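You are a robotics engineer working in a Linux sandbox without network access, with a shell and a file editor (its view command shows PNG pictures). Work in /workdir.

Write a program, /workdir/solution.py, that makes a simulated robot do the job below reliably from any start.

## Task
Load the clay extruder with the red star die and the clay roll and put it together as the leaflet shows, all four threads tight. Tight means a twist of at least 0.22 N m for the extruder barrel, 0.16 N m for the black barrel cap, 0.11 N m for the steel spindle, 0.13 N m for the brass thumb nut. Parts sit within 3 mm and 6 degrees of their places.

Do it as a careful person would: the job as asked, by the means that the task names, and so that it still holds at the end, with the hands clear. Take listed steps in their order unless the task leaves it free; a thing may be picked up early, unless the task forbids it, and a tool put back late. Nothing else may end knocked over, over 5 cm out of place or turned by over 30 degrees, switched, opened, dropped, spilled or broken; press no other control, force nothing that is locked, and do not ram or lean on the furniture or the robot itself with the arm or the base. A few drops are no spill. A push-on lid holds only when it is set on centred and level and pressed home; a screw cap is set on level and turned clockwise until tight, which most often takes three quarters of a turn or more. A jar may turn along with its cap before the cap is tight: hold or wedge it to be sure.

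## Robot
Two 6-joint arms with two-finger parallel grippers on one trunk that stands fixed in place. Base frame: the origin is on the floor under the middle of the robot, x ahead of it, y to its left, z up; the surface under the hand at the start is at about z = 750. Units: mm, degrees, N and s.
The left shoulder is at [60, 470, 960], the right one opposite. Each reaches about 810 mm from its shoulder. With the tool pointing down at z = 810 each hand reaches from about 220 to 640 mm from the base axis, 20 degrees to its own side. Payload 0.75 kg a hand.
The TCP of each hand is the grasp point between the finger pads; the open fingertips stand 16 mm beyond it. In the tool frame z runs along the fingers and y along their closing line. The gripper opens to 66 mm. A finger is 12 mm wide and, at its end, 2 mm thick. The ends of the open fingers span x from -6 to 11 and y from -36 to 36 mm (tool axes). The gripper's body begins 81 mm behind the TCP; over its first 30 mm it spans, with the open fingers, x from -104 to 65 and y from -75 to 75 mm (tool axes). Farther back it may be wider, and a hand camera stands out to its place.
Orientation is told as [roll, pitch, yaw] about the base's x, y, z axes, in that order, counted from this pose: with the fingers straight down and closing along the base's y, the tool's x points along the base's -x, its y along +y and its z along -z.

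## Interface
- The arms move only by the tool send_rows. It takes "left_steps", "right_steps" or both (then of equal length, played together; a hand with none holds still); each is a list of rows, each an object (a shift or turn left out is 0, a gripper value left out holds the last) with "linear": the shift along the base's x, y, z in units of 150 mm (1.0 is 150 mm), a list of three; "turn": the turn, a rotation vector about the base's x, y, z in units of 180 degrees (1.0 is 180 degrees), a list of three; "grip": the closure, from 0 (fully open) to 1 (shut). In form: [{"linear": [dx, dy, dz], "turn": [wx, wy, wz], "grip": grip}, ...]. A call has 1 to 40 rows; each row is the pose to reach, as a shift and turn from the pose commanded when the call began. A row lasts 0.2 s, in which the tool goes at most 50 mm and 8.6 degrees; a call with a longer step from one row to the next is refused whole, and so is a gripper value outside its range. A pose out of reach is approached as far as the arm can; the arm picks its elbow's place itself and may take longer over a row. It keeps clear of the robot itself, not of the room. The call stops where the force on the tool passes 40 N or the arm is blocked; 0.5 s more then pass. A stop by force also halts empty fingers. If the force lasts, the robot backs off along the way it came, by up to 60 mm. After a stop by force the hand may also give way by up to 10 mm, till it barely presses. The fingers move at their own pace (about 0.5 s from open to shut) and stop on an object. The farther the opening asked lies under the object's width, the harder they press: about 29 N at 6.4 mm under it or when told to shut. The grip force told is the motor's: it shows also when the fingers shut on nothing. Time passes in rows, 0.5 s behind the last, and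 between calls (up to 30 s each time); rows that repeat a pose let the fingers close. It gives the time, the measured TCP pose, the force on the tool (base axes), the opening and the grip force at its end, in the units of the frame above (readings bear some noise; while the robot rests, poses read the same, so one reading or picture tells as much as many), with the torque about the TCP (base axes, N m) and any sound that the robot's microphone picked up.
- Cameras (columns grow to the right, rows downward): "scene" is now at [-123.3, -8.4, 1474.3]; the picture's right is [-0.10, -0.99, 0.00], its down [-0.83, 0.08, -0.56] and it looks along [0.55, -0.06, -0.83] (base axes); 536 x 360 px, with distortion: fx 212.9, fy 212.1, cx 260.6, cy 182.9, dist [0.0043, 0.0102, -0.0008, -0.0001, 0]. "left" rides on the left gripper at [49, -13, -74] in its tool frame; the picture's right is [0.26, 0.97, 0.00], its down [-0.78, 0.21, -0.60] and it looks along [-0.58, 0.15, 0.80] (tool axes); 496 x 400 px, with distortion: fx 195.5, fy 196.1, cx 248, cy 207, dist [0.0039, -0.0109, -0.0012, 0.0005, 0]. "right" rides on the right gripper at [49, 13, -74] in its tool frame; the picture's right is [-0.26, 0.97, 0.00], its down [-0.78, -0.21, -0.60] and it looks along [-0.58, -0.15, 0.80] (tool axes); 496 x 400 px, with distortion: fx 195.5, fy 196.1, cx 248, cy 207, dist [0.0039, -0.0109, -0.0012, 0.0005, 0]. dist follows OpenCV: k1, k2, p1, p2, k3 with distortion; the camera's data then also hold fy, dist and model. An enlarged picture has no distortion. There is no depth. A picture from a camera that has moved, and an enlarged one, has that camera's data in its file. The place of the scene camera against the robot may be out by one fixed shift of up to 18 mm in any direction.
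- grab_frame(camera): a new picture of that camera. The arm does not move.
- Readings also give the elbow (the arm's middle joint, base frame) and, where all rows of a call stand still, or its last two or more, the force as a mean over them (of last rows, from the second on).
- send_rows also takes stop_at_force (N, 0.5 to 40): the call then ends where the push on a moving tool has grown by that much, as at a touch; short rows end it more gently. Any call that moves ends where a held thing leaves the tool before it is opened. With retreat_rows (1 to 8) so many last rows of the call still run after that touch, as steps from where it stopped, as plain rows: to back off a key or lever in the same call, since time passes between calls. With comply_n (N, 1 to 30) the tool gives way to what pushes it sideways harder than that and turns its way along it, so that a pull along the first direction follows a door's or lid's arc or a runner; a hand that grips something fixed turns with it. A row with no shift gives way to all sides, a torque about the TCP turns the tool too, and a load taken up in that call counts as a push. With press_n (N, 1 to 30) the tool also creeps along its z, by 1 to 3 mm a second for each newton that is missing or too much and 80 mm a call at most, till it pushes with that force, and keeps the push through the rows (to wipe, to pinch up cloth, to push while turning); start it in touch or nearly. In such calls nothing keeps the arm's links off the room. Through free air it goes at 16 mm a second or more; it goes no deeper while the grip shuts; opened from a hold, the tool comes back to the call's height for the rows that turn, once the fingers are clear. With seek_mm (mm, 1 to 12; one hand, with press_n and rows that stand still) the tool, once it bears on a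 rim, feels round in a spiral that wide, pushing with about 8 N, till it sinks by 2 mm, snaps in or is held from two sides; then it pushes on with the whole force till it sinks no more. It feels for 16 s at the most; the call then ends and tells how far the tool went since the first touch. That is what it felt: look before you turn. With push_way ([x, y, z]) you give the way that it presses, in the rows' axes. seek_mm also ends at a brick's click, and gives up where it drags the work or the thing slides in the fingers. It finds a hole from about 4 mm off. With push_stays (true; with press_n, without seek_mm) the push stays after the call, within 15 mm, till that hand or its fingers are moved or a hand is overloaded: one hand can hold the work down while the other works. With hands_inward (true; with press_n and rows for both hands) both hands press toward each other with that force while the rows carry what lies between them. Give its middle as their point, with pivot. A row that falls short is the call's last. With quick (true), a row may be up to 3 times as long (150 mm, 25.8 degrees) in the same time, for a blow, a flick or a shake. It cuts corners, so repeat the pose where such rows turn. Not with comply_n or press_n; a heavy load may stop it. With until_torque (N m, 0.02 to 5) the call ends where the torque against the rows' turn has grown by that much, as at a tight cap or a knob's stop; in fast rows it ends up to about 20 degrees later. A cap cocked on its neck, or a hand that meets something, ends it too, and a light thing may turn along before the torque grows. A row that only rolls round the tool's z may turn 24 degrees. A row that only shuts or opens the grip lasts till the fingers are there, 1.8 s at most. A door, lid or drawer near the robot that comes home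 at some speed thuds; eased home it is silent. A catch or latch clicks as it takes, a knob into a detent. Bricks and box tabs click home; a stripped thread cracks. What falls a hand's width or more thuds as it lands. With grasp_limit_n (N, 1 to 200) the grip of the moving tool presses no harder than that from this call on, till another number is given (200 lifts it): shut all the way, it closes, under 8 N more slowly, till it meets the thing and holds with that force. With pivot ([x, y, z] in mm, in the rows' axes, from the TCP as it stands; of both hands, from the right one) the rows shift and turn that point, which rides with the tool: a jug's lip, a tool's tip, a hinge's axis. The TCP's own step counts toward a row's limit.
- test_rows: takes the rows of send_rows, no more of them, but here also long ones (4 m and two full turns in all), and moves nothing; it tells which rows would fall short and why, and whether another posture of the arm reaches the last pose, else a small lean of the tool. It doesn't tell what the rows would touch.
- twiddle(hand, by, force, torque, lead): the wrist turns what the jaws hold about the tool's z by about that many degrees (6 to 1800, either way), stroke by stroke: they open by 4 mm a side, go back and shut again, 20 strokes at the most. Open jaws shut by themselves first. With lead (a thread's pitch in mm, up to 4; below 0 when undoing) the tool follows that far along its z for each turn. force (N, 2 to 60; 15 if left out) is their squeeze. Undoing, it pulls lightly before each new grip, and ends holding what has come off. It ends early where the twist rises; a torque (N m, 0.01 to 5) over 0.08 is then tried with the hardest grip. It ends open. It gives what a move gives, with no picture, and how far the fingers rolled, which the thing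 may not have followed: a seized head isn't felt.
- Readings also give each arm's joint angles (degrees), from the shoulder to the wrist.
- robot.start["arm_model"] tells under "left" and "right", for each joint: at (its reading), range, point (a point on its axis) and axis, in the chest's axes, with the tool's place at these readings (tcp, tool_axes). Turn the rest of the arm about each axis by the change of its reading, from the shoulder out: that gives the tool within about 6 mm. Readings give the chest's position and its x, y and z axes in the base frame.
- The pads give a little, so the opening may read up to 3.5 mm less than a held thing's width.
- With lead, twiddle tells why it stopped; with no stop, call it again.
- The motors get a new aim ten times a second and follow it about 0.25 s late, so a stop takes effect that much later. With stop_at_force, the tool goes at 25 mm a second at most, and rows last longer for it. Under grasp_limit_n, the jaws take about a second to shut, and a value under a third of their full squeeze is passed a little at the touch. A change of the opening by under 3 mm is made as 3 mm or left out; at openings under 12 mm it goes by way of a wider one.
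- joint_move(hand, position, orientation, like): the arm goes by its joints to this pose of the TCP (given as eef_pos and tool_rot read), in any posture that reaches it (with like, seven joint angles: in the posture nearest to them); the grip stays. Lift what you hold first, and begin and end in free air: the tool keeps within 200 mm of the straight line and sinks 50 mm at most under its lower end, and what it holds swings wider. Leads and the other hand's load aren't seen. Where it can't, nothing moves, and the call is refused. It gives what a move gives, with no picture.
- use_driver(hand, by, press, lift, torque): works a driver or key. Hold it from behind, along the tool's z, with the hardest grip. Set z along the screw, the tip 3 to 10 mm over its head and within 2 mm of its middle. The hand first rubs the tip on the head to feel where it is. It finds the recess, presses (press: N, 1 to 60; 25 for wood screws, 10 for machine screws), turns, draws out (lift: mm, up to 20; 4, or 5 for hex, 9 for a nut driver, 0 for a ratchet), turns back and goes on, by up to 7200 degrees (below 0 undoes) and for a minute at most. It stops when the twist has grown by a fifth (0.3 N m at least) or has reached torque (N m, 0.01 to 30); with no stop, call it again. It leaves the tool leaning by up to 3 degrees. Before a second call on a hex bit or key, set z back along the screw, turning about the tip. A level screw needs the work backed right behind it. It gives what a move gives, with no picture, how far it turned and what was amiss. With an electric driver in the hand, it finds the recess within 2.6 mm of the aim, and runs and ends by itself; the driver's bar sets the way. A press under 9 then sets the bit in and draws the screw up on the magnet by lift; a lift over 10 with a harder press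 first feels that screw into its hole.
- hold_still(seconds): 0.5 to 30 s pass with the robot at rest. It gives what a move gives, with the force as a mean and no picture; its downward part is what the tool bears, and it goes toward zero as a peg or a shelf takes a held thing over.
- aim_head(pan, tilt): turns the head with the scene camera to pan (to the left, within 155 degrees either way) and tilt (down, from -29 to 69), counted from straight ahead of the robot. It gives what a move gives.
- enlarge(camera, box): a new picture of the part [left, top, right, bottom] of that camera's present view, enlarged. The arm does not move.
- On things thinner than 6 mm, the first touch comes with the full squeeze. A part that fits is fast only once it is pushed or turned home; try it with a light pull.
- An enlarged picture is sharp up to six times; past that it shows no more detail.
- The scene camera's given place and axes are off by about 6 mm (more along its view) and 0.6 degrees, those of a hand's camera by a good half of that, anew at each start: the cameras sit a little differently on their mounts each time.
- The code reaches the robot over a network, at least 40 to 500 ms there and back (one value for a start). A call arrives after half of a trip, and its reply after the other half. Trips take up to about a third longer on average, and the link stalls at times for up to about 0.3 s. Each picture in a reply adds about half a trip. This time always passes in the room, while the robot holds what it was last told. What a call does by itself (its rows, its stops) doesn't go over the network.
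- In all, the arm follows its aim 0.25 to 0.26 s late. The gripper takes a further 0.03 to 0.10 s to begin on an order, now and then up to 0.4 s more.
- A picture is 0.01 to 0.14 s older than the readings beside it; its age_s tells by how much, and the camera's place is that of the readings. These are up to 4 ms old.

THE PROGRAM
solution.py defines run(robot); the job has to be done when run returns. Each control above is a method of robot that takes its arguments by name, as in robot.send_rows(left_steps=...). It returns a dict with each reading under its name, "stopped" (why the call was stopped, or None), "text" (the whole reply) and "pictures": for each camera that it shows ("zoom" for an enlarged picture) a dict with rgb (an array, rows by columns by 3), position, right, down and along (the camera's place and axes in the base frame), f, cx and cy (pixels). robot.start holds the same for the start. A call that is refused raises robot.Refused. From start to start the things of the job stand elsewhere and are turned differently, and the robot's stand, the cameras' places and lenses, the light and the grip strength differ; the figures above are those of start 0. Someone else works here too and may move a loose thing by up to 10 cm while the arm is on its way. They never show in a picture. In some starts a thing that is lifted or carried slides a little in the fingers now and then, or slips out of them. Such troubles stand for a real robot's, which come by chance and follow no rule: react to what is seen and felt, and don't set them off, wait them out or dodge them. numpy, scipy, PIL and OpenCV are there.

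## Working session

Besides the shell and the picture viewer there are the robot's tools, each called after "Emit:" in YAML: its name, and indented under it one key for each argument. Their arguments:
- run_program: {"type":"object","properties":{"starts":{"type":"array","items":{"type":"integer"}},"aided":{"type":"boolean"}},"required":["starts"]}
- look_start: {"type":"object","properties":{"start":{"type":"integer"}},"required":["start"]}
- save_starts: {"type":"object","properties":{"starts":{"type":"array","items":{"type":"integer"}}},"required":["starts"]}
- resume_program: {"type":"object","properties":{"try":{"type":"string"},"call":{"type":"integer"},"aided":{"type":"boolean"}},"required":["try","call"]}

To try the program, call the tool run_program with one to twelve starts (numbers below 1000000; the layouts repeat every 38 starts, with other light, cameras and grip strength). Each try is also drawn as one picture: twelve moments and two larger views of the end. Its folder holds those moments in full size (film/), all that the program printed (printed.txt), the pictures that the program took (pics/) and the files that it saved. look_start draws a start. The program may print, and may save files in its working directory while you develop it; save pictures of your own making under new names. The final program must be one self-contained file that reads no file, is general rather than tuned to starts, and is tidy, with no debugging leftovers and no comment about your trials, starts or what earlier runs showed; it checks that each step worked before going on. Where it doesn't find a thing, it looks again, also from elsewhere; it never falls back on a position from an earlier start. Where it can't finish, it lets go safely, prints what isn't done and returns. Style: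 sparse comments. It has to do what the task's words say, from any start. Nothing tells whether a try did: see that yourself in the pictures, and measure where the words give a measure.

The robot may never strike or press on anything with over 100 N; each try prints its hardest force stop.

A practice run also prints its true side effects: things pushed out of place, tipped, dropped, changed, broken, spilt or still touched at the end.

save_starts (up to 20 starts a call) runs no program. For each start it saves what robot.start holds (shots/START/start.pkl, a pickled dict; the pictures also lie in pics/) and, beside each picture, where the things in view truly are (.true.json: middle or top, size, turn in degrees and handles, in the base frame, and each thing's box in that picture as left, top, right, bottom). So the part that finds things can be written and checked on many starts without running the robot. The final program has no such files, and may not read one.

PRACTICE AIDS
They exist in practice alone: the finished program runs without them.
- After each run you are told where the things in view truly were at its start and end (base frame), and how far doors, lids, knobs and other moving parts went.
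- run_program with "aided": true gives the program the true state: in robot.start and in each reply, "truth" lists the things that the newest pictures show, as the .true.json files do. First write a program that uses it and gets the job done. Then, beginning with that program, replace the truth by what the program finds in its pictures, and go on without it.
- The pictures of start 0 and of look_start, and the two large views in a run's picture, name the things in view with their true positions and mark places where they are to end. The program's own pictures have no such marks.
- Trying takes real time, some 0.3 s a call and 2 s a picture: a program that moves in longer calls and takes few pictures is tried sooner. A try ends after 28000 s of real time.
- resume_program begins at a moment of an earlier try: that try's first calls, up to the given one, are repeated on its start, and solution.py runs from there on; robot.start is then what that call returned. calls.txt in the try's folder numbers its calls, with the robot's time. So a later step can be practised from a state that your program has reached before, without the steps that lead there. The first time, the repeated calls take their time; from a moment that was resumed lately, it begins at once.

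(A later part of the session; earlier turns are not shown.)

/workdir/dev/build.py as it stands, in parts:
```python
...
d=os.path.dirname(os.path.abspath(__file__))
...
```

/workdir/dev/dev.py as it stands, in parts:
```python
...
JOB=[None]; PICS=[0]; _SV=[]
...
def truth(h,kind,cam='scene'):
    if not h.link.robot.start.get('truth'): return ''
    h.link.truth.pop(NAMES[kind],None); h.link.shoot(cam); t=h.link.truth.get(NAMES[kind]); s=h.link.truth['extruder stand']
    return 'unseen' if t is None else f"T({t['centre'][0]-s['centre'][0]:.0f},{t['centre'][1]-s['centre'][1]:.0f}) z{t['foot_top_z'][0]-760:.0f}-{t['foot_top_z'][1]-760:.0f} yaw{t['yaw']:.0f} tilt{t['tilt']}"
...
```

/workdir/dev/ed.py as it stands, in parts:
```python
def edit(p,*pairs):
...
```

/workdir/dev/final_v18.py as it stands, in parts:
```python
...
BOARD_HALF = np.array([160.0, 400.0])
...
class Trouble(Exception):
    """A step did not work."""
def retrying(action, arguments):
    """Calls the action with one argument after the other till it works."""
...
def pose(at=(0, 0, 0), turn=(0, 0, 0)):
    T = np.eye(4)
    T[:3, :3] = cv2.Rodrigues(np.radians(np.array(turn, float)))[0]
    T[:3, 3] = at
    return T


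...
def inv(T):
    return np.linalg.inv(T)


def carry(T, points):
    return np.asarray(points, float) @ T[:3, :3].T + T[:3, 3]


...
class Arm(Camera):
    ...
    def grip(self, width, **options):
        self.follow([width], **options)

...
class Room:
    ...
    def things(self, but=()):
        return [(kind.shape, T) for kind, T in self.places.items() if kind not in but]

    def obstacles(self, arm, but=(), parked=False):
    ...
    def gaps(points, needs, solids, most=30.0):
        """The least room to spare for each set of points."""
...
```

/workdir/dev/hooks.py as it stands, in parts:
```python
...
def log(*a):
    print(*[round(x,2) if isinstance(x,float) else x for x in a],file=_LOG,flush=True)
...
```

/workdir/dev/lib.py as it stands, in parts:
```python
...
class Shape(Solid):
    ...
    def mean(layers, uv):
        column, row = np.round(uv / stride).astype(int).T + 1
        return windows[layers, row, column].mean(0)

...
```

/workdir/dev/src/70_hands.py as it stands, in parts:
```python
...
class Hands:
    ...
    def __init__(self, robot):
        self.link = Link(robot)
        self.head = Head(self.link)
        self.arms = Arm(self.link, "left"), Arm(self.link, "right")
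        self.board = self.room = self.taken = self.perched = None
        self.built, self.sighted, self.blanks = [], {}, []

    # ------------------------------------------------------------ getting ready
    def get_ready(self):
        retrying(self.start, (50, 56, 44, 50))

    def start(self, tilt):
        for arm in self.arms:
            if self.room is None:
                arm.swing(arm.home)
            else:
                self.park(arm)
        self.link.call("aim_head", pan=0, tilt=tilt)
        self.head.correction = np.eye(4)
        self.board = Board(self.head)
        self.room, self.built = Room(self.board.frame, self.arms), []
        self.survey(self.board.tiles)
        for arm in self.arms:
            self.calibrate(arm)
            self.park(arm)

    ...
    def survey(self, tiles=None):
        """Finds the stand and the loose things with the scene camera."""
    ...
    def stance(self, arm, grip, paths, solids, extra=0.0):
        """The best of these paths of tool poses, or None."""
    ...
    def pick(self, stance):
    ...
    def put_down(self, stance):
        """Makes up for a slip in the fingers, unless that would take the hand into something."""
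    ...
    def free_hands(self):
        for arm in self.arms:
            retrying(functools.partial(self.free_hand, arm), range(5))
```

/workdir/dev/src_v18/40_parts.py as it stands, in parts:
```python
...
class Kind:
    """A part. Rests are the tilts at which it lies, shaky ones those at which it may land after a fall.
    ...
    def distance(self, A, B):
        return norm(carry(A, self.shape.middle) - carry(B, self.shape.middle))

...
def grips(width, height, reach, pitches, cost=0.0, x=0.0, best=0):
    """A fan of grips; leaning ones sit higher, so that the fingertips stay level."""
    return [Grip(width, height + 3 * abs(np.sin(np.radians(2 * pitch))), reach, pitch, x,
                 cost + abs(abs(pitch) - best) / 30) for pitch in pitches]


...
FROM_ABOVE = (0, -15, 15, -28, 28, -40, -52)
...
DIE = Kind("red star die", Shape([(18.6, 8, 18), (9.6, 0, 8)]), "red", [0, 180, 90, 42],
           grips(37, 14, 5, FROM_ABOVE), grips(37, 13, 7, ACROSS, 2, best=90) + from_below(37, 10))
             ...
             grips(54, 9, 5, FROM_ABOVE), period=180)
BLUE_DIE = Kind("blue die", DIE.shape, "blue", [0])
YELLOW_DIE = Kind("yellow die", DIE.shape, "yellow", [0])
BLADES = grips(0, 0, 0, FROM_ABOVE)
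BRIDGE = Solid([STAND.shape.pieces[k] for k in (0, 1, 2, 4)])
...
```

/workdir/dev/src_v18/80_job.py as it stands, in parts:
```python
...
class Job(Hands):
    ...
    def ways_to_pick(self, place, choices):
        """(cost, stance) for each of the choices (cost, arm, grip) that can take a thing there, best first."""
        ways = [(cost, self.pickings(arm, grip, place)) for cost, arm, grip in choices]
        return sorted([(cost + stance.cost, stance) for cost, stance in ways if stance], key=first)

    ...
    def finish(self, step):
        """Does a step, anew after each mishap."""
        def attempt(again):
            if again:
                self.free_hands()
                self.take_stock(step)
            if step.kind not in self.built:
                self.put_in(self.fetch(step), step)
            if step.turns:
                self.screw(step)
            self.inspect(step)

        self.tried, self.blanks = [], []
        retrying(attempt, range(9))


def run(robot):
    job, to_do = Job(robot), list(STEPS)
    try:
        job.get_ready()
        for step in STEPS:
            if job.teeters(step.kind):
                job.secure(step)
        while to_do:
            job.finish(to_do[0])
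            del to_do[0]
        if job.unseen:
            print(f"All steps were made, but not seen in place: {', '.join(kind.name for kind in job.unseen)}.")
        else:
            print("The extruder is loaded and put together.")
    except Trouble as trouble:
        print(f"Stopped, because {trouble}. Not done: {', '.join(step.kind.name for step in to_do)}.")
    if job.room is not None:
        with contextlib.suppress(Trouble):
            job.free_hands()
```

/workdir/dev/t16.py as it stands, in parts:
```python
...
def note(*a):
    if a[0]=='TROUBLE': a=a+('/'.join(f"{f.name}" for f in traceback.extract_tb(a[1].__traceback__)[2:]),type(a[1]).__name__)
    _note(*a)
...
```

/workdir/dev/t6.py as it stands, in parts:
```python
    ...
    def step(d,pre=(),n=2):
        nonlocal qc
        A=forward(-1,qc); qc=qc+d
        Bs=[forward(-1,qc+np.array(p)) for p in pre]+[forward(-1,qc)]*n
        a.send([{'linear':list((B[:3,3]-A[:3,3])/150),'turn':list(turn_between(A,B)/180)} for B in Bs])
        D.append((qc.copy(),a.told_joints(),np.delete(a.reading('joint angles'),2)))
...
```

```bash
cd /workdir/dev; python3 - <<'E'
from ed import edit
edit('40_parts.py',
('''BLUE_DIE = Kind("blue die", DIE.shape, "blue", [0])
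YELLOW_DIE = Kind("yellow die", DIE.shape, "yellow", [0])
''','''BLUE_DIE = Kind("blue die", DIE.shape, "blue", [0], grips(37, 14, 5, FROM_ABOVE))
YELLOW_DIE = Kind("yellow die", DIE.shape, "yellow", [0], grips(37, 14, 5, FROM_ABOVE))
'''))
edit('70_hands.py',
('''        self.built, self.sighted, self.blanks = [], {}, []
''','''        self.built, self.sighted, self.blanks, self.homes = [], {}, [], {}
'''),
('''        self.survey(self.board.tiles)
''','''        scores = self.survey(self.board.tiles).scores
        self.homes = {kind: self.room.places[kind] for kind in (BLUE_DIE, YELLOW_DIE) if scores.get(kind, 0.0) > 0.7}
'''))
edit('80_job.py',
('''        self.tried, self.blanks = [], []
        retrying(attempt, range(9))
''','''        self.tried, self.blanks = [], []
        retrying(attempt, range(9))

    def put_back(self, kind, home):
        """Returns a spare die to its spot, without turning it, if it has been knocked away."""
        def astray():
            return kind.distance(self.room.places.get(kind, home), home) > 35

        def attempt(again):
            if again:
                self.free_hands()
                self.survey()
            anyhow = [(grip.cost, arm, grip) for arm in self.arms for grip in kind.grips]
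            for _, taking in self.ways_to_pick(self.room.places[kind], anyhow) if astray() else ():
                path = home @ inv(self.room.places[kind]) @ taking.tools
                down = self.stance(taking.arm, taking.grip, path[None], self.room.obstacles(taking.arm, [kind], True))
                if down is not None:
                    self.pick(taking)
                    self.put_down(down)
                    self.survey()
                    break
            if astray():
                raise Trouble(f"the {kind.name} is not back at its spot")

        retrying(attempt, range(3))
'''),
('''            del to_do[0]
''','''            del to_do[0]
        for kind, home in job.homes.items():
            job.put_back(kind, home)
'''),
('''        print(f"Stopped, because {trouble}. Not done: {', '.join(step.kind.name for step in to_do)}.")
''','''        print(f"Stopped, because {trouble}. Not done: {', '.join(step.kind.name for step in to_do) or 'tidying up'}.")
'''))
E
cat > t17.py <<'E'
import traceback
_note=note
def note(*a):
    if a[0]=='TROUBLE': a=a+('/'.join(f"{f.name}" for f in traceback.extract_tb(a[1].__traceback__)[2:]),type(a[1]).__name__)
    _note(*a)
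def displace(job,kind,edge):
    """test set-up: carry the die 60-110 mm away, to the board's near edge if asked"""
    job.survey(); home=job.room.places[kind]; F=job.board.frame; best=None
    firsts=job.ways_to_pick(home,[(g.cost,a,g) for a in job.arms for g in kind.grips])[:5]
    for dx in ([-66,-60] if edge else [-40,0,40,70]):
        for dy in (-80,-55,-30,30,55,80):
            if not 60<np.hypot(dx,dy)<110: continue
            T=pose(F[:3,:3]@[dx,dy,0])@home
            if job.room.gaps(carry(T,kind.shape.middle)[None,None],kind.shape.radius,job.room.things([kind]),60.)[0]<10: continue
            if abs(carry(inv(F),T[:3,3])[1])>BOARD_HALF[1]-25: continue
            downs=job.ways_to_pick(T,[(c,s.arm,s.grip) for c,s in firsts])
            if downs and (best is None or downs[0][0]<best[0]): best=downs[0]
    if best is None: note('NOSETUP',kind); return
    down=best[1]
    job.pick(next(s for _,s in firsts if (s.arm,s.grip)==(down.arm,down.grip))); job.put_down(down); job.free_hands()
    job.room.places[kind]=home
def run(robot):
    job=Job(robot); JOB[0]=job; job.get_ready()
    note('HOMES',*job.homes,truth(job,BLUE_DIE),truth(job,YELLOW_DIE))
    for kind,edge in ((BLUE_DIE,True),(YELLOW_DIE,False)):
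        try: displace(job,kind,edge)
        except Trouble as t: note('SETUP FAILED',kind,t); job.free_hands()
    job.survey(); note('SET',truth(job,BLUE_DIE),truth(job,YELLOW_DIE))
    for kind,home in job.homes.items():
        try: job.put_back(kind,home)
        except Trouble as t: note('FAILED',kind,t)
    job.free_hands(); note('RESULT',truth(job,BLUE_DIE),truth(job,YELLOW_DIE))
E
python3 build.py hooks.py dev.py t17.py
python3 - <<'E'
import glob,re
import numpy as np
# first surveys only: scores and errors of the dies
rows=[]
for f in sorted(glob.glob('/workdir/runs/0[4-7]*/log.txt')):
    for l in open(f):
        if l.startswith('survey'):
            m=[(float(s),int(e[1:-1]) if e else 0) for s,e in re.findall(r'die([\d.]+)(\[\d+\])?',l)]
            rows+=[(s,e,f[-20:-8]) for s,e in m[:3]]; break
print(len(rows),np.mean([r[0]>0.7 for r in rows]),[r for r in rows if r[1]>10])
E
```

```text
8 1.0 []
```

Emit:
run_program:
  starts: [420,405,421,402]
  aided: true

```text
start 420: the program ran to its end; ended at 297 s after 226 calls; force stops 0; side effects: none; picture: runs/078_start420/film.png
truly, at the start (base frame, mm): extruder stand middle [500.0, -70.0, 797.0], turned -90.0 degrees; red star die middle [494.0, 162.0, 769.0], turned 93.0 degrees; red clay roll middle [562.0, 145.0, 788.0], turned 16.0 degrees; brass piston middle [417.0, 236.0, 772.0], turned 147.0 degrees; orange handle bar middle [411.0, -317.0, 766.0], turned -142.0 degrees; white catch slide middle [345.0, -70.0, 768.0], turned 0.0 degrees; extruder barrel middle [484.0, 59.0, 783.0], turned -123.0 degrees; black barrel cap middle [508.0, -387.0, 780.0], turned 10.0 degrees; steel spindle middle [289.0, -181.0, 775.0], turned 139.0 degrees; brass thumb nut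 middle [270.0, -10.0, 762.0], turned 107.0 degrees; blue round die middle [345.0, 90.0, 769.0], turned -90.0 degrees; yellow square die middle [345.0, 240.0, 769.0], turned -90.0 degrees; extruder ware board middle [440.0, -70.0, 763.0], turned -90.0 degrees; extruder leaflet middle [736.0, -43.0, 883.0], turned -92.0 degrees
truly, at the end (base frame, mm): extruder stand middle [500.0, -70.0, 797.0], turned -90.0 degrees; red star die middle [494.0, 162.0, 769.0], turned 94.0 degrees; red clay roll middle [562.0, 145.0, 788.0], turned 17.0 degrees; brass piston middle [417.0, 236.0, 772.0], turned 147.0 degrees; orange handle bar middle [411.0, -317.0, 766.0], turned -142.0 degrees; white catch slide middle [345.0, -70.0, 768.0], turned 0.0 degrees; extruder barrel middle [487.0, 57.0, 783.0], turned -71.0 degrees; black barrel cap middle [508.0, -387.0, 780.0], turned 11.0 degrees; steel spindle middle [290.0, -178.0, 775.0], turned 54.0 degrees; brass thumb nut middle [270.0, -10.0, 762.0], turned 107.0 degrees; yellow square die middle [346.0, 240.0, 769.0], turned -90.0 degrees

start 405: the program ran to its end; ended at 349 s after 229 calls; force stops 0; side effects: none; picture: runs/078_start405/film.png
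truly, at the start (base frame, mm): extruder stand middle [550.0, 30.0, 797.0], turned -90.0 degrees; red star die middle [610.0, 259.0, 769.0], turned -25.0 degrees; red clay roll middle [609.0, -89.0, 788.0], turned -24.0 degrees; brass piston middle [320.0, 151.0, 767.0], turned -40.0 degrees; orange handle bar middle [507.0, -256.0, 766.0], turned -155.0 degrees; white catch slide middle [548.0, 163.0, 768.0], turned -101.0 degrees; extruder barrel middle [428.0, 123.0, 783.0], turned -4.0 degrees; black barrel cap middle [646.0, -254.0, 780.0], turned 174.0 degrees; steel spindle middle [337.0, -68.0, 775.0], turned -171.0 degrees; brass thumb nut middle [337.0, 96.0, 766.0], turned 37.0 degrees; blue round die middle [395.0, 190.0, 769.0], turned -90.0 degrees; extruder ware board middle [490.0, 30.0, 763.0], turned -90.0 degrees; yellow square die middle [395.0, 340.0, 769.0], turned -90.0 degrees
truly, at the end (base frame, mm): extruder stand middle [550.0, 30.0, 797.0], turned -90.0 degrees; red star die middle [610.0, 259.0, 769.0], turned -25.0 degrees; red clay roll middle [609.0, -89.0, 788.0], turned -24.0 degrees; brass piston middle [320.0, 151.0, 767.0], turned -40.0 degrees; orange handle bar middle [507.0, -256.0, 766.0], turned -155.0 degrees; white catch slide middle [548.0, 163.0, 768.0], turned -101.0 degrees; extruder barrel middle [428.0, 113.0, 783.0], turned -76.0 degrees; black barrel cap middle [646.0, -254.0, 780.0], turned 174.0 degrees; steel spindle middle [337.0, -71.0, 775.0], turned -84.0 degrees; brass thumb nut middle [337.0, 96.0, 766.0], turned 37.0 degrees; yellow square die middle [395.0, 339.0, 769.0], turned -106.0 degrees; blue round die middle [395.0, 189.0, 769.0], turned -90.0 degrees

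start 421: the program ran to its end; ended at 272 s after 230 calls; force stops 0; side effects: none; picture: runs/078_start421/film.png
truly, at the start (base frame, mm): extruder stand middle [500.0, 130.0, 797.0], turned -90.0 degrees; red star die middle [559.0, 427.0, 769.0], turned -148.0 degrees; red clay roll middle [554.0, 364.0, 788.0], turned -116.0 degrees; brass piston middle [356.0, 366.0, 772.0], turned -43.0 degrees; orange handle bar middle [491.0, -115.0, 766.0], turned -93.0 degrees; white catch slide middle [361.0, 194.0, 768.0], turned 153.0 degrees; extruder barrel middle [537.0, 256.0, 783.0], turned -128.0 degrees; black barrel cap middle [284.0, 39.0, 780.0], turned -122.0 degrees; steel spindle middle [424.0, -179.0, 775.0], turned 121.0 degrees; brass thumb nut middle [461.0, 5.0, 766.0], turned 81.0 degrees; extruder ware board middle [440.0, 130.0, 763.0], turned -90.0 degrees; blue round die middle [345.0, 290.0, 769.0], turned -90.0 degrees; yellow square die middle [345.0, 440.0, 769.0], turned -90.0 degrees; extruder leaflet middle [731.0, 97.0, 883.0], turned -96.0 degrees
truly, at the end (base frame, mm): extruder stand middle [500.0, 130.0, 797.0], turned -90.0 degrees; red star die middle [559.0, 427.0, 769.0], turned -148.0 degrees; red clay roll middle [554.0, 364.0, 788.0], turned -116.0 degrees; brass piston middle [356.0, 366.0, 772.0], turned -43.0 degrees; orange handle bar middle [491.0, -115.0, 766.0], turned -93.0 degrees; white catch slide middle [361.0, 194.0, 768.0], turned 153.0 degrees; extruder barrel middle [537.0, 256.0, 783.0], turned -122.0 degrees; black barrel cap middle [284.0, 39.0, 780.0], turned -122.0 degrees; steel spindle middle [426.0, -177.0, 775.0], turned 34.0 degrees; brass thumb nut middle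 [461.0, 5.0, 766.0], turned 81.0 degrees; yellow square die middle [345.0, 440.0, 769.0], turned -105.0 degrees; blue round die middle [345.0, 292.0, 769.0], turned -104.0 degrees

start 402: the program ran to its end; ended at 302 s after 195 calls; force stops 0; side effects: ex round on the floor; picture: runs/078_start402/film.png
truly, at the start (base frame, mm): extruder stand middle [486.0, -23.0, 797.0], turned -19.0 degrees; red star die middle [444.0, 401.0, 769.0], turned 7.0 degrees; red clay roll middle [435.0, 148.0, 788.0], turned 135.0 degrees; brass piston middle [307.0, 190.0, 772.0], turned 7.0 degrees; orange handle bar middle [330.0, -74.0, 766.0], turned -112.0 degrees; white catch slide middle [332.0, 84.0, 768.0], turned -1.0 degrees; extruder barrel middle [518.0, 330.0, 783.0], turned 127.0 degrees; black barrel cap middle [582.0, -258.0, 780.0], turned -171.0 degrees; steel spindle middle [498.0, -212.0, 775.0], turned 151.0 degrees; brass thumb nut middle [413.0, -174.0, 766.0], turned -140.0 degrees; blue round die middle [335.0, 244.0, 769.0], turned -91.0 degrees; extruder ware board middle [427.0, 83.0, 763.0], turned -91.0 degrees; yellow square die middle [337.0, 394.0, 769.0], turned -91.0 degrees; extruder leaflet middle [732.0, 74.0, 883.0], turned -93.0 degrees
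truly, at the end (base frame, mm): extruder stand middle [486.0, -23.0, 797.0], turned -19.0 degrees; red star die middle [444.0, 401.0, 769.0], turned 7.0 degrees; red clay roll middle [435.0, 148.0, 788.0], turned 135.0 degrees; brass piston middle [307.0, 190.0, 772.0], turned 7.0 degrees; orange handle bar middle [330.0, -74.0, 766.0], turned -112.0 degrees; white catch slide middle [332.0, 84.0, 768.0], turned -1.0 degrees; extruder barrel middle [526.0, 337.0, 783.0], turned 54.0 degrees; black barrel cap middle [582.0, -258.0, 780.0], turned -171.0 degrees; steel spindle middle [496.0, -215.0, 775.0], turned -121.0 degrees; brass thumb nut middle [413.0, -174.0, 766.0], turned -140.0 degrees; yellow square die middle [338.0, 394.0, 769.0], turned -106.0 degrees
```

```bash
cd /workdir/runs; for s in 420 405 421 402; do echo == $s; grep -E "HOMES|SET|RESULT|FAILED|TROUBLE|look|shut|put down|survey|#" 078_start$s/log.txt | cut -c1-190; done; ls 078_start402 | tr '\n' ' '
```

```text
== 420
survey sta0.79
survey die1.00 die0.98 die0.94 bar0.94 rol0.93 cap0.90 spi0.87 pis0.83 nut0.80 bar0.79 sli0.69
88|141 HOMES blue die yellow die unseen T(-155,310) z0-18 yaw-90 tilt0
survey sta0.79 die1.25 die1.23 die1.21 bar1.19 rol1.18 cap1.16 spi1.12 pis1.08 nut1.05 bar1.01 sli0.96
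100|151 look v2 blue die 1.0 [-0. -0.  0.] [ 0.5 -0.1  0.9]
104|157 shut 35.4 32.8
108|162 look v3 blue die 1.0 [ 0.1 -0.2 -0. ] [1.1 0.1 1. ]
111|164 look v4 blue die 1.0 [ 0.1 -0.1  0. ] [-0.2  0.2 -0.6]
survey sta0.78 die1.25 die1.23 rol1.18 cap1.15 spi1.09 pis1.08 nut1.03 bar0.98 die0.98 sli0.97 bar0.85
134|192 look v6 yellow die 1.0 [-0. -0. -0.] [-0.1  0.2  0.7]
138|198 shut 35.7 32.8
142|203 look v7 yellow die 1.0 [-0.2 -0.1 -0. ] [1.5 0.3 0.1]
145|206 look v8 yellow die 1.0 [-0.2 -0.1  0. ] [ 0.5 -0.4  0.1]
survey sta0.79 die1.25 die1.23 rol1.18 cap1.15 spi1.12 bar1.11 pis1.08 nut1.05 bar1.01 die1.00 sli0.96
164|222 SET unseen T(-114,230) z0-18 yaw-90 tilt0
168|232 look v10 blue die 1.0 [ 0.1  1.3 -0. ] [ 0.9 -0.5  1.4]
173|239 shut 35.4 33.1
177|244 look v11 blue die 1.0 [0.3 0.2 0. ] [-0.4  1.   0.1]
180|246 look v12 blue die 1.0 [ 0.1  0.1 -0. ] [ 0.1 -0.3 -0.1]
survey sta0.78 die1.25 die1.25 die1.23 rol1.18 cap1.15 bar1.11 spi1.10 nut1.08 pis1.08 bar1.01 sli0.93
198|266 look v14 yellow die 1.0 [-0. -0.  0.] [-0.  -0.1  0.7]
203|273 shut 35.7 32.7
207|278 look v15 yellow die 1.0 [-0.3 -0.4 -0. ] [ 0.7 -0.9  0.6]
210|281 look v16 yellow die 1.0 [ 0.  -0.2  0. ] [-0.4  0.3  0. ]
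survey sta0.78 die1.25 die1.25 die1.23 rol1.18 cap1.13 spi1.12 bar1.10 pis1.08 nut1.08 bar1.02 sli0.97
226|292 RESULT unseen T(-154,310) z0-18 yaw-90 tilt0
== 405
survey sta0.86
survey die1.00 die0.97 rol0.97 die0.93 spi0.92 nut0.82[57] cap0.81 bar0.73 sli0.72 bar0.98 pis0.48[58]
88|164 HOMES blue die yellow die T(-155,160) z0-18 yaw-90 tilt0 T(-155,310) z0-18 yaw-90 tilt0
survey sta0.87 die1.25 die1.22 rol1.22 die1.16 spi1.12 nut1.07[57] sli1.03 bar1.12 cap1.03 bar0.97 pis0.82[58]
100|177 look v2 blue die 1.0 [-0.  -0.1 -0. ] [0.3 0.8 0.7]
105|185 shut 35.9 27.4
109|190 look v3 blue die 1.0 [ 0.  -0.1 -0. ] [ 0.3  0.7 -0.1]
112|194 look v4 blue die 1.0 [ 0.1 -0.3  0. ] [-0.5  0.8  0.5]
survey sta0.85 die1.25 die1.22 rol1.22 spi1.19 sli1.09 cap1.03 die1.00 nut1.00[58] bar0.97 pis0.82[58] bar0.81
133|224 look v6 yellow die 1.0 [ 0.  -0.1 -0. ] [0.2 1.  1.2]
138|232 shut 35.5 26.9
142|237 look v7 yellow die 1.0 [ 0.1 -0.2  0. ] [0.7 0.4 0.4]
145|241 look v8 yellow die 1.0 [-0. -0.  0.] [ 0.7 -0.3  0.1]
survey sta0.85 die1.25 die1.23 rol1.22 spi1.11 sli1.09 bar1.07 cap1.04 nut1.02[58] die1.00 bar0.98 pis0.81[58]
164|258 SET T(-216,190) z0-18 yaw-90 tilt0 T(-85,229) z0-18 yaw-105 tilt0
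168|270 look v10 blue die 1.0 [-0.5  0.6  0. ] [0.3 0.7 0.6]
174|279 shut 35.9 27.2
178|284 look v11 blue die 1.0 [-0.1 -0.2  0. ] [ 0.3 -0.4 -0.4]
181|288 look v12 blue die 1.0 [-0.1  0.2  0. ] [ 0.3 -0.2 -0.8]
survey sta0.87 die1.25 die1.25 rol1.22 die1.16 spi1.10 bar1.09 nut1.05[58] sli1.05 cap1.01 bar0.98 pis0.88[58]
199|311 look v14 yellow die 0.98 [-0.  -0.1 -0. ] [0.4 1.  1.2]
204|319 shut 35.5 26.7
208|324 look v15 yellow die 1.0 [ 0.1 -0.1  0. ] [-0.  -0.6  0.2]
211|327 look v16 yellow die 0.99 [ 0.1 -0.2  0. ] [-0.2  0.6 -0.1]
survey sta0.87 die1.25 die1.22 rol1.22 die1.20 spi1.08 bar1.08 sli1.06 nut1.02[58] cap1.00 bar0.97 pis0.82[58]
229|341 RESULT T(-155,159) z0-18 yaw-90 tilt0 T(-155,309) z0-18 yaw-106 tilt0
== 421
survey sta0.80
survey die1.00 rol0.98 die0.94 pis0.93 die0.91 bar0.89 bar0.88 sli0.83 nut0.78 spi0.76 cap0.59
88|134 HOMES blue die yellow die T(-155,160) z0-18 yaw-90 tilt0 T(-155,310) z0-18 yaw-90 tilt0
survey sta0.81 die1.25 rol1.23 die1.19 die1.16 bar1.15 pis1.15 bar1.10 sli1.06 spi1.02 nut1.02 cap0.82
100|141 look v2 blue die 0.98 [-0.  -0.1 -0. ] [ 0.8 -0.5  1.3]
104|147 shut 35.6 20.8
108|151 look v3 blue die 1.0 [ 0.1 -0.   0. ] [1.7 0.3 0.1]
111|154 look v4 blue die 1.0 [-0.   0.1  0. ] [ 0.1 -0.2  0.2]
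survey sta0.82 die1.25 rol1.23 pis1.19 die1.19 sli1.17 bar1.13 bar1.09 die0.98 nut0.96 spi0.96 cap0.84
134|178 look v6 yellow die 1.0 [ 0. -0.  0.] [0.3 0.8 0.9]
140|184 shut 36.0 20.7
144|189 look v7 yellow die 1.0 [ 0.1  0.  -0. ] [-0.1  1.5  0.1]
147|191 look v8 yellow die 1.0 [0. 0. 0.] [ 0.4 -0.4 -0.2]
survey sta0.82 die1.25 rol1.25 die1.23 sli1.21 pis1.16 bar1.13 bar1.12 die1.00 spi0.98 nut0.96 cap0.84
166|206 SET T(-214,80) z0-18 yaw-104 tilt0 T(-86,230) z0-18 yaw-105 tilt0
170|214 look v10 blue die 1.0 [-1.3  1.7 -0. ] [ 0.6 -1.7  2. ]
179|223 shut 36.0 20.9
183|228 look v11 blue die 1.0 [ 0. -0.  0.] [ 1.   0.5 -0.3]
186|230 look v12 blue die 1.0 [ 0.1 -0.   0. ] [-0.1  0.1 -0.3]
survey sta0.81 die1.25 die1.25 rol1.25 die1.21 pis1.20 sli1.16 bar1.11 bar1.10 spi0.98 nut0.97 cap0.82
204|247 look v14 yellow die 1.0 [-0. -0.  0.] [0.6 0.5 0.8]
207|251 shut 36.0 21.4
211|256 look v15 yellow die 1.0 [-0.1  0.1  0. ] [ 0.5  0.4 -0.1]
214|258 look v16 yellow die 1.0 [ 0.  -0.2 -0. ] [-0.4  0.2 -0.3]
survey sta0.82 die1.25 rol1.23 die1.21 pis1.19 sli1.17 die1.15 bar1.11 bar1.11 nut1.00 spi0.99 cap0.83
230|268 RESULT T(-155,162) z0-18 yaw-104 tilt0 T(-155,310) z0-18 yaw-105 tilt0
== 402
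survey sta0.86
survey rol1.00 nut1.00 die1.00 pis0.97 bar0.95 die0.94 cap0.86 die0.85 sli0.80 spi0.70 bar0.60
88|155 HOMES blue die yellow die T(-151,267) z0-18 yaw-91 tilt0 T(-149,417) z0-18 yaw-91 tilt0
survey sta0.90 die1.25 rol1.25 nut1.25 pis1.22 die1.19 bar1.18 cap1.13 die1.08 sli1.02 spi0.97 bar0.93
100|167 look v2 blue die 0.98 [-0.  -0.1  0. ] [ 0.7 -0.3  0.9]
104|173 shut 35.5 33.2
108|178 look v3 blue die 1.0 [ 0.  -0.1  0. ] [ 0.8 -0.2  0.2]
112|183 look v4 blue die 1.0 [ 0.1 -0.   0. ] [-0.1  0.3 -0.4]
   # 117 send_rows ['heard: thud']
survey sta0.89 die1.25 rol1.25 nut1.25 pis1.22 cap1.11 die1.07 sli1.02 bar0.94 bar0.92 spi0.89
133|217 look v6 yellow die 1.0 [-0. -0. -0.] [ 0.1 -0.   0.4]
137|223 shut 35.5 32.6
141|228 look v7 yellow die 1.0 [-0.1 -0.  -0. ] [0.1 1.  0.5]
144|231 look v8 yellow die 1.0 [ 0.   0.1 -0. ] [ 0.3 -0.2 -0.3]
survey sta0.90 die1.25 rol1.25 nut1.25 pis1.22 bar1.18 cap1.13 sli1.02 spi0.99 die0.98 bar0.92
163|248 SET unseen T(-80,337) z0-18 yaw-106 tilt0
167|264 look v10 yellow die 1.0 [-0. -0. -0.] [-0.   0.4  0.5]
172|271 shut 35.5 32.6
176|276 look v11 yellow die 1.0 [-0.1 -0.2 -0. ] [1.2 0.5 0.8]
179|280 look v12 yellow die 1.0 [-0. -0.  0.] [-0.3  0.2 -0. ]
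survey sta0.89 die1.25 rol1.25 nut1.25 pis1.22 bar1.19 cap1.12 die1.09 sli1.04 spi1.00 bar0.90
195|291 RESULT unseen T(-148,417) z0-18 yaw-106 tilt0
calls.txt film film.png log.txt pics printed.txt s000.pkl s001.pkl s005.pkl s009.pkl s013.pkl solution.py v000_survey.jpg v001_survey.jpg v002.pkl v002_die.jpg v003.pkl v003_die.jpg v004.pkl v004_die.jpg v005_survey.jpg v006.pkl v006_die.jpg v007.pkl v007_die.jpg v008.pkl v008_die.jpg v009_survey.jpg v010.pkl v010_die.jpg v011.pkl v011_die.jpg v012.pkl v012_die.jpg v013_survey.jpg 
```

View /workdir/runs/078_start402/film.png

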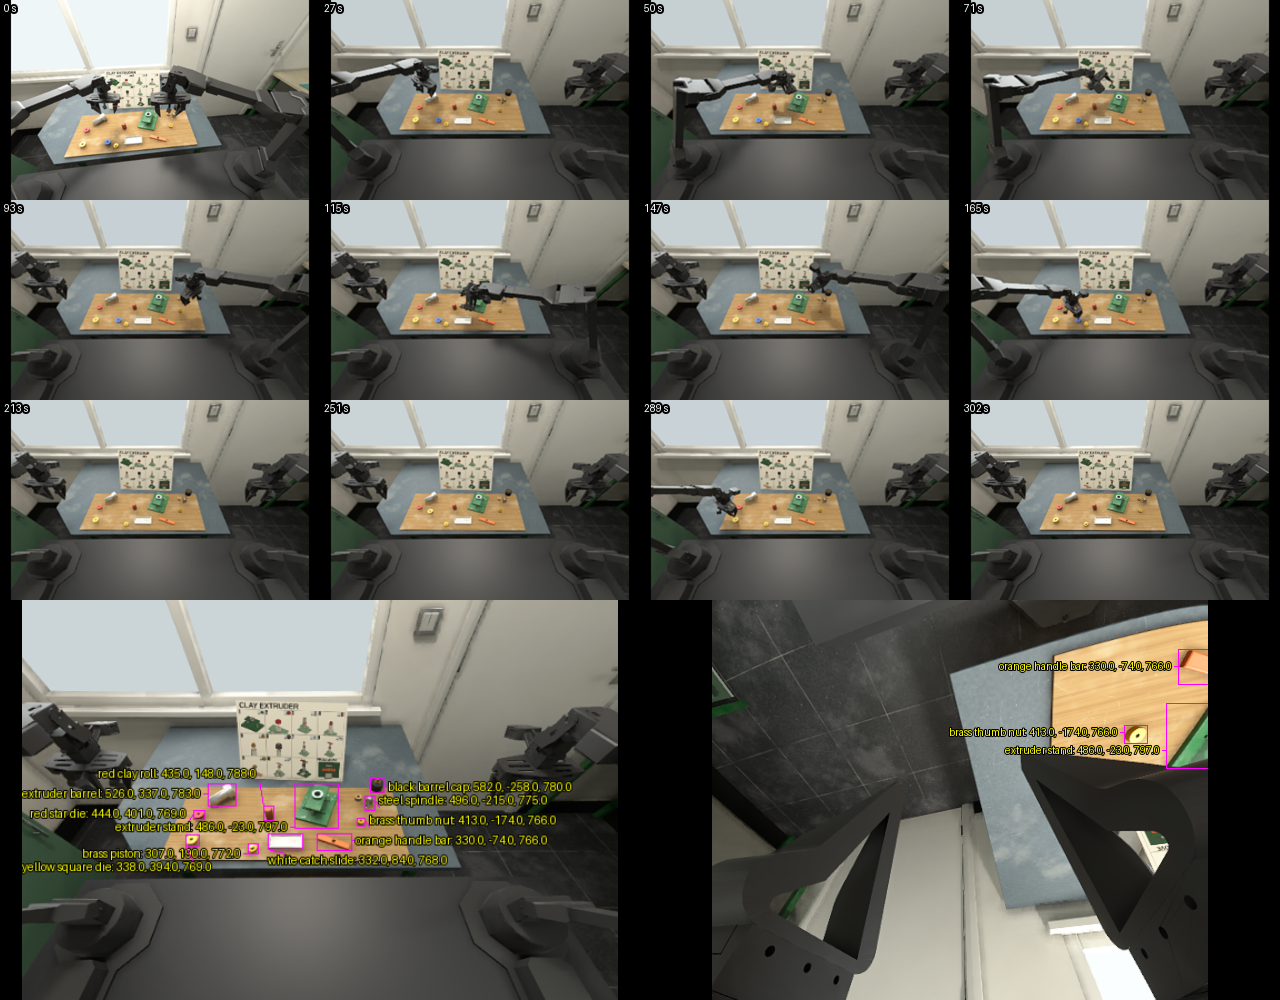

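```bash
cd /workdir/dev; python3 - <<'E'
from ed import edit
edit('80_job.py',
('''            return kind.distance(self.room.places.get(kind, home), home) > 35
''','''            if kind not in self.room.places:
                raise Trouble(f"the {kind.name} is nowhere to be seen")
            return kind.distance(self.room.places[kind], home) > 35
'''))
import glob,re
import numpy as np
rows=[]
for f in sorted(glob.glob('/workdir/runs/0[4-7]*/log.txt')):
    for l in open(f):
        if l.startswith('survey') and 'die' in l:
            m=[(float(s),int(e[1:-1]) if e else 0) for s,e in re.findall(r'die([\d.]+)(\[\d+\])?',l)]
            rows+=[(s,e,f[-20:-8]) for s,e in m[:3]]; break
print(len(rows),np.mean([r[0]>0.7 for r in rows]),[r for r in rows if r[1]>10])
E
python3 build.py --final; awk 'length>120' ../solution.py; python3 -c "import ast;ast.parse(open('/workdir/solution.py').read())"; diff final_v18.py ../solution.py; grep -nE "note\(|truth|open\(|pickle|imwrite" ../solution.py; cp ../solution.py final_v19.py; rm -rf src_v19; cp -r src src_v19; md5sum ../solution.py
```

```text
500 0.974 [(0.39, 91, '/055_start66'), (0.37, 87, '/057_start23'), (0.39, 243, '059_start172')]
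1054,1055c1054,1055
< BLUE_DIE = Kind("blue die", DIE.shape, "blue", [0])
< YELLOW_DIE = Kind("yellow die", DIE.shape, "yellow", [0])
---
> BLUE_DIE = Kind("blue die", DIE.shape, "blue", [0], grips(37, 14, 5, FROM_ABOVE))
> YELLOW_DIE = Kind("yellow die", DIE.shape, "yellow", [0], grips(37, 14, 5, FROM_ABOVE))
1489c1489
<         self.built, self.sighted, self.blanks = [], {}, []
---
>         self.built, self.sighted, self.blanks, self.homes = [], {}, [], {}
1506c1506,1507
<         self.survey(self.board.tiles)
---
>         scores = self.survey(self.board.tiles).scores
>         self.homes = {kind: self.room.places[kind] for kind in (BLUE_DIE, YELLOW_DIE) if scores.get(kind, 0.0) > 0.7}
2467a2469,2493
>     def put_back(self, kind, home):
>         """Returns a spare die to its spot, without turning it, if it has been knocked away."""
>         def astray():
>             if kind not in self.room.places:
>                 raise Trouble(f"the {kind.name} is nowhere to be seen")
>             return kind.distance(self.room.places[kind], home) > 35
> 
>         def attempt(again):
>             if again:
>                 self.free_hands()
>                 self.survey()
>             anyhow = [(grip.cost, arm, grip) for arm in self.arms for grip in kind.grips]
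>             for _, taking in self.ways_to_pick(self.room.places[kind], anyhow) if astray() else ():
>                 path = home @ inv(self.room.places[kind]) @ taking.tools
>                 down = self.stance(taking.arm, taking.grip, path[None], self.room.obstacles(taking.arm, [kind], True))
>                 if down is not None:
>                     self.pick(taking)
>                     self.put_down(down)
>                     self.survey()
>                     break
>             if astray():
>                 raise Trouble(f"the {kind.name} is not back at its spot")
> 
>         retrying(attempt, range(3))
> 
2478a2505,2506
>         for kind, home in job.homes.items():
>             job.put_back(kind, home)
2484c2512
<         print(f"Stopped, because {trouble}. Not done: {', '.join(step.kind.name for step in to_do)}.")
---
>         print(f"Stopped, because {trouble}. Not done: {', '.join(step.kind.name for step in to_do) or 'tidying up'}.")
f6244cbdb2a8b79dc0b02242f36bb738  ../solution.py
```

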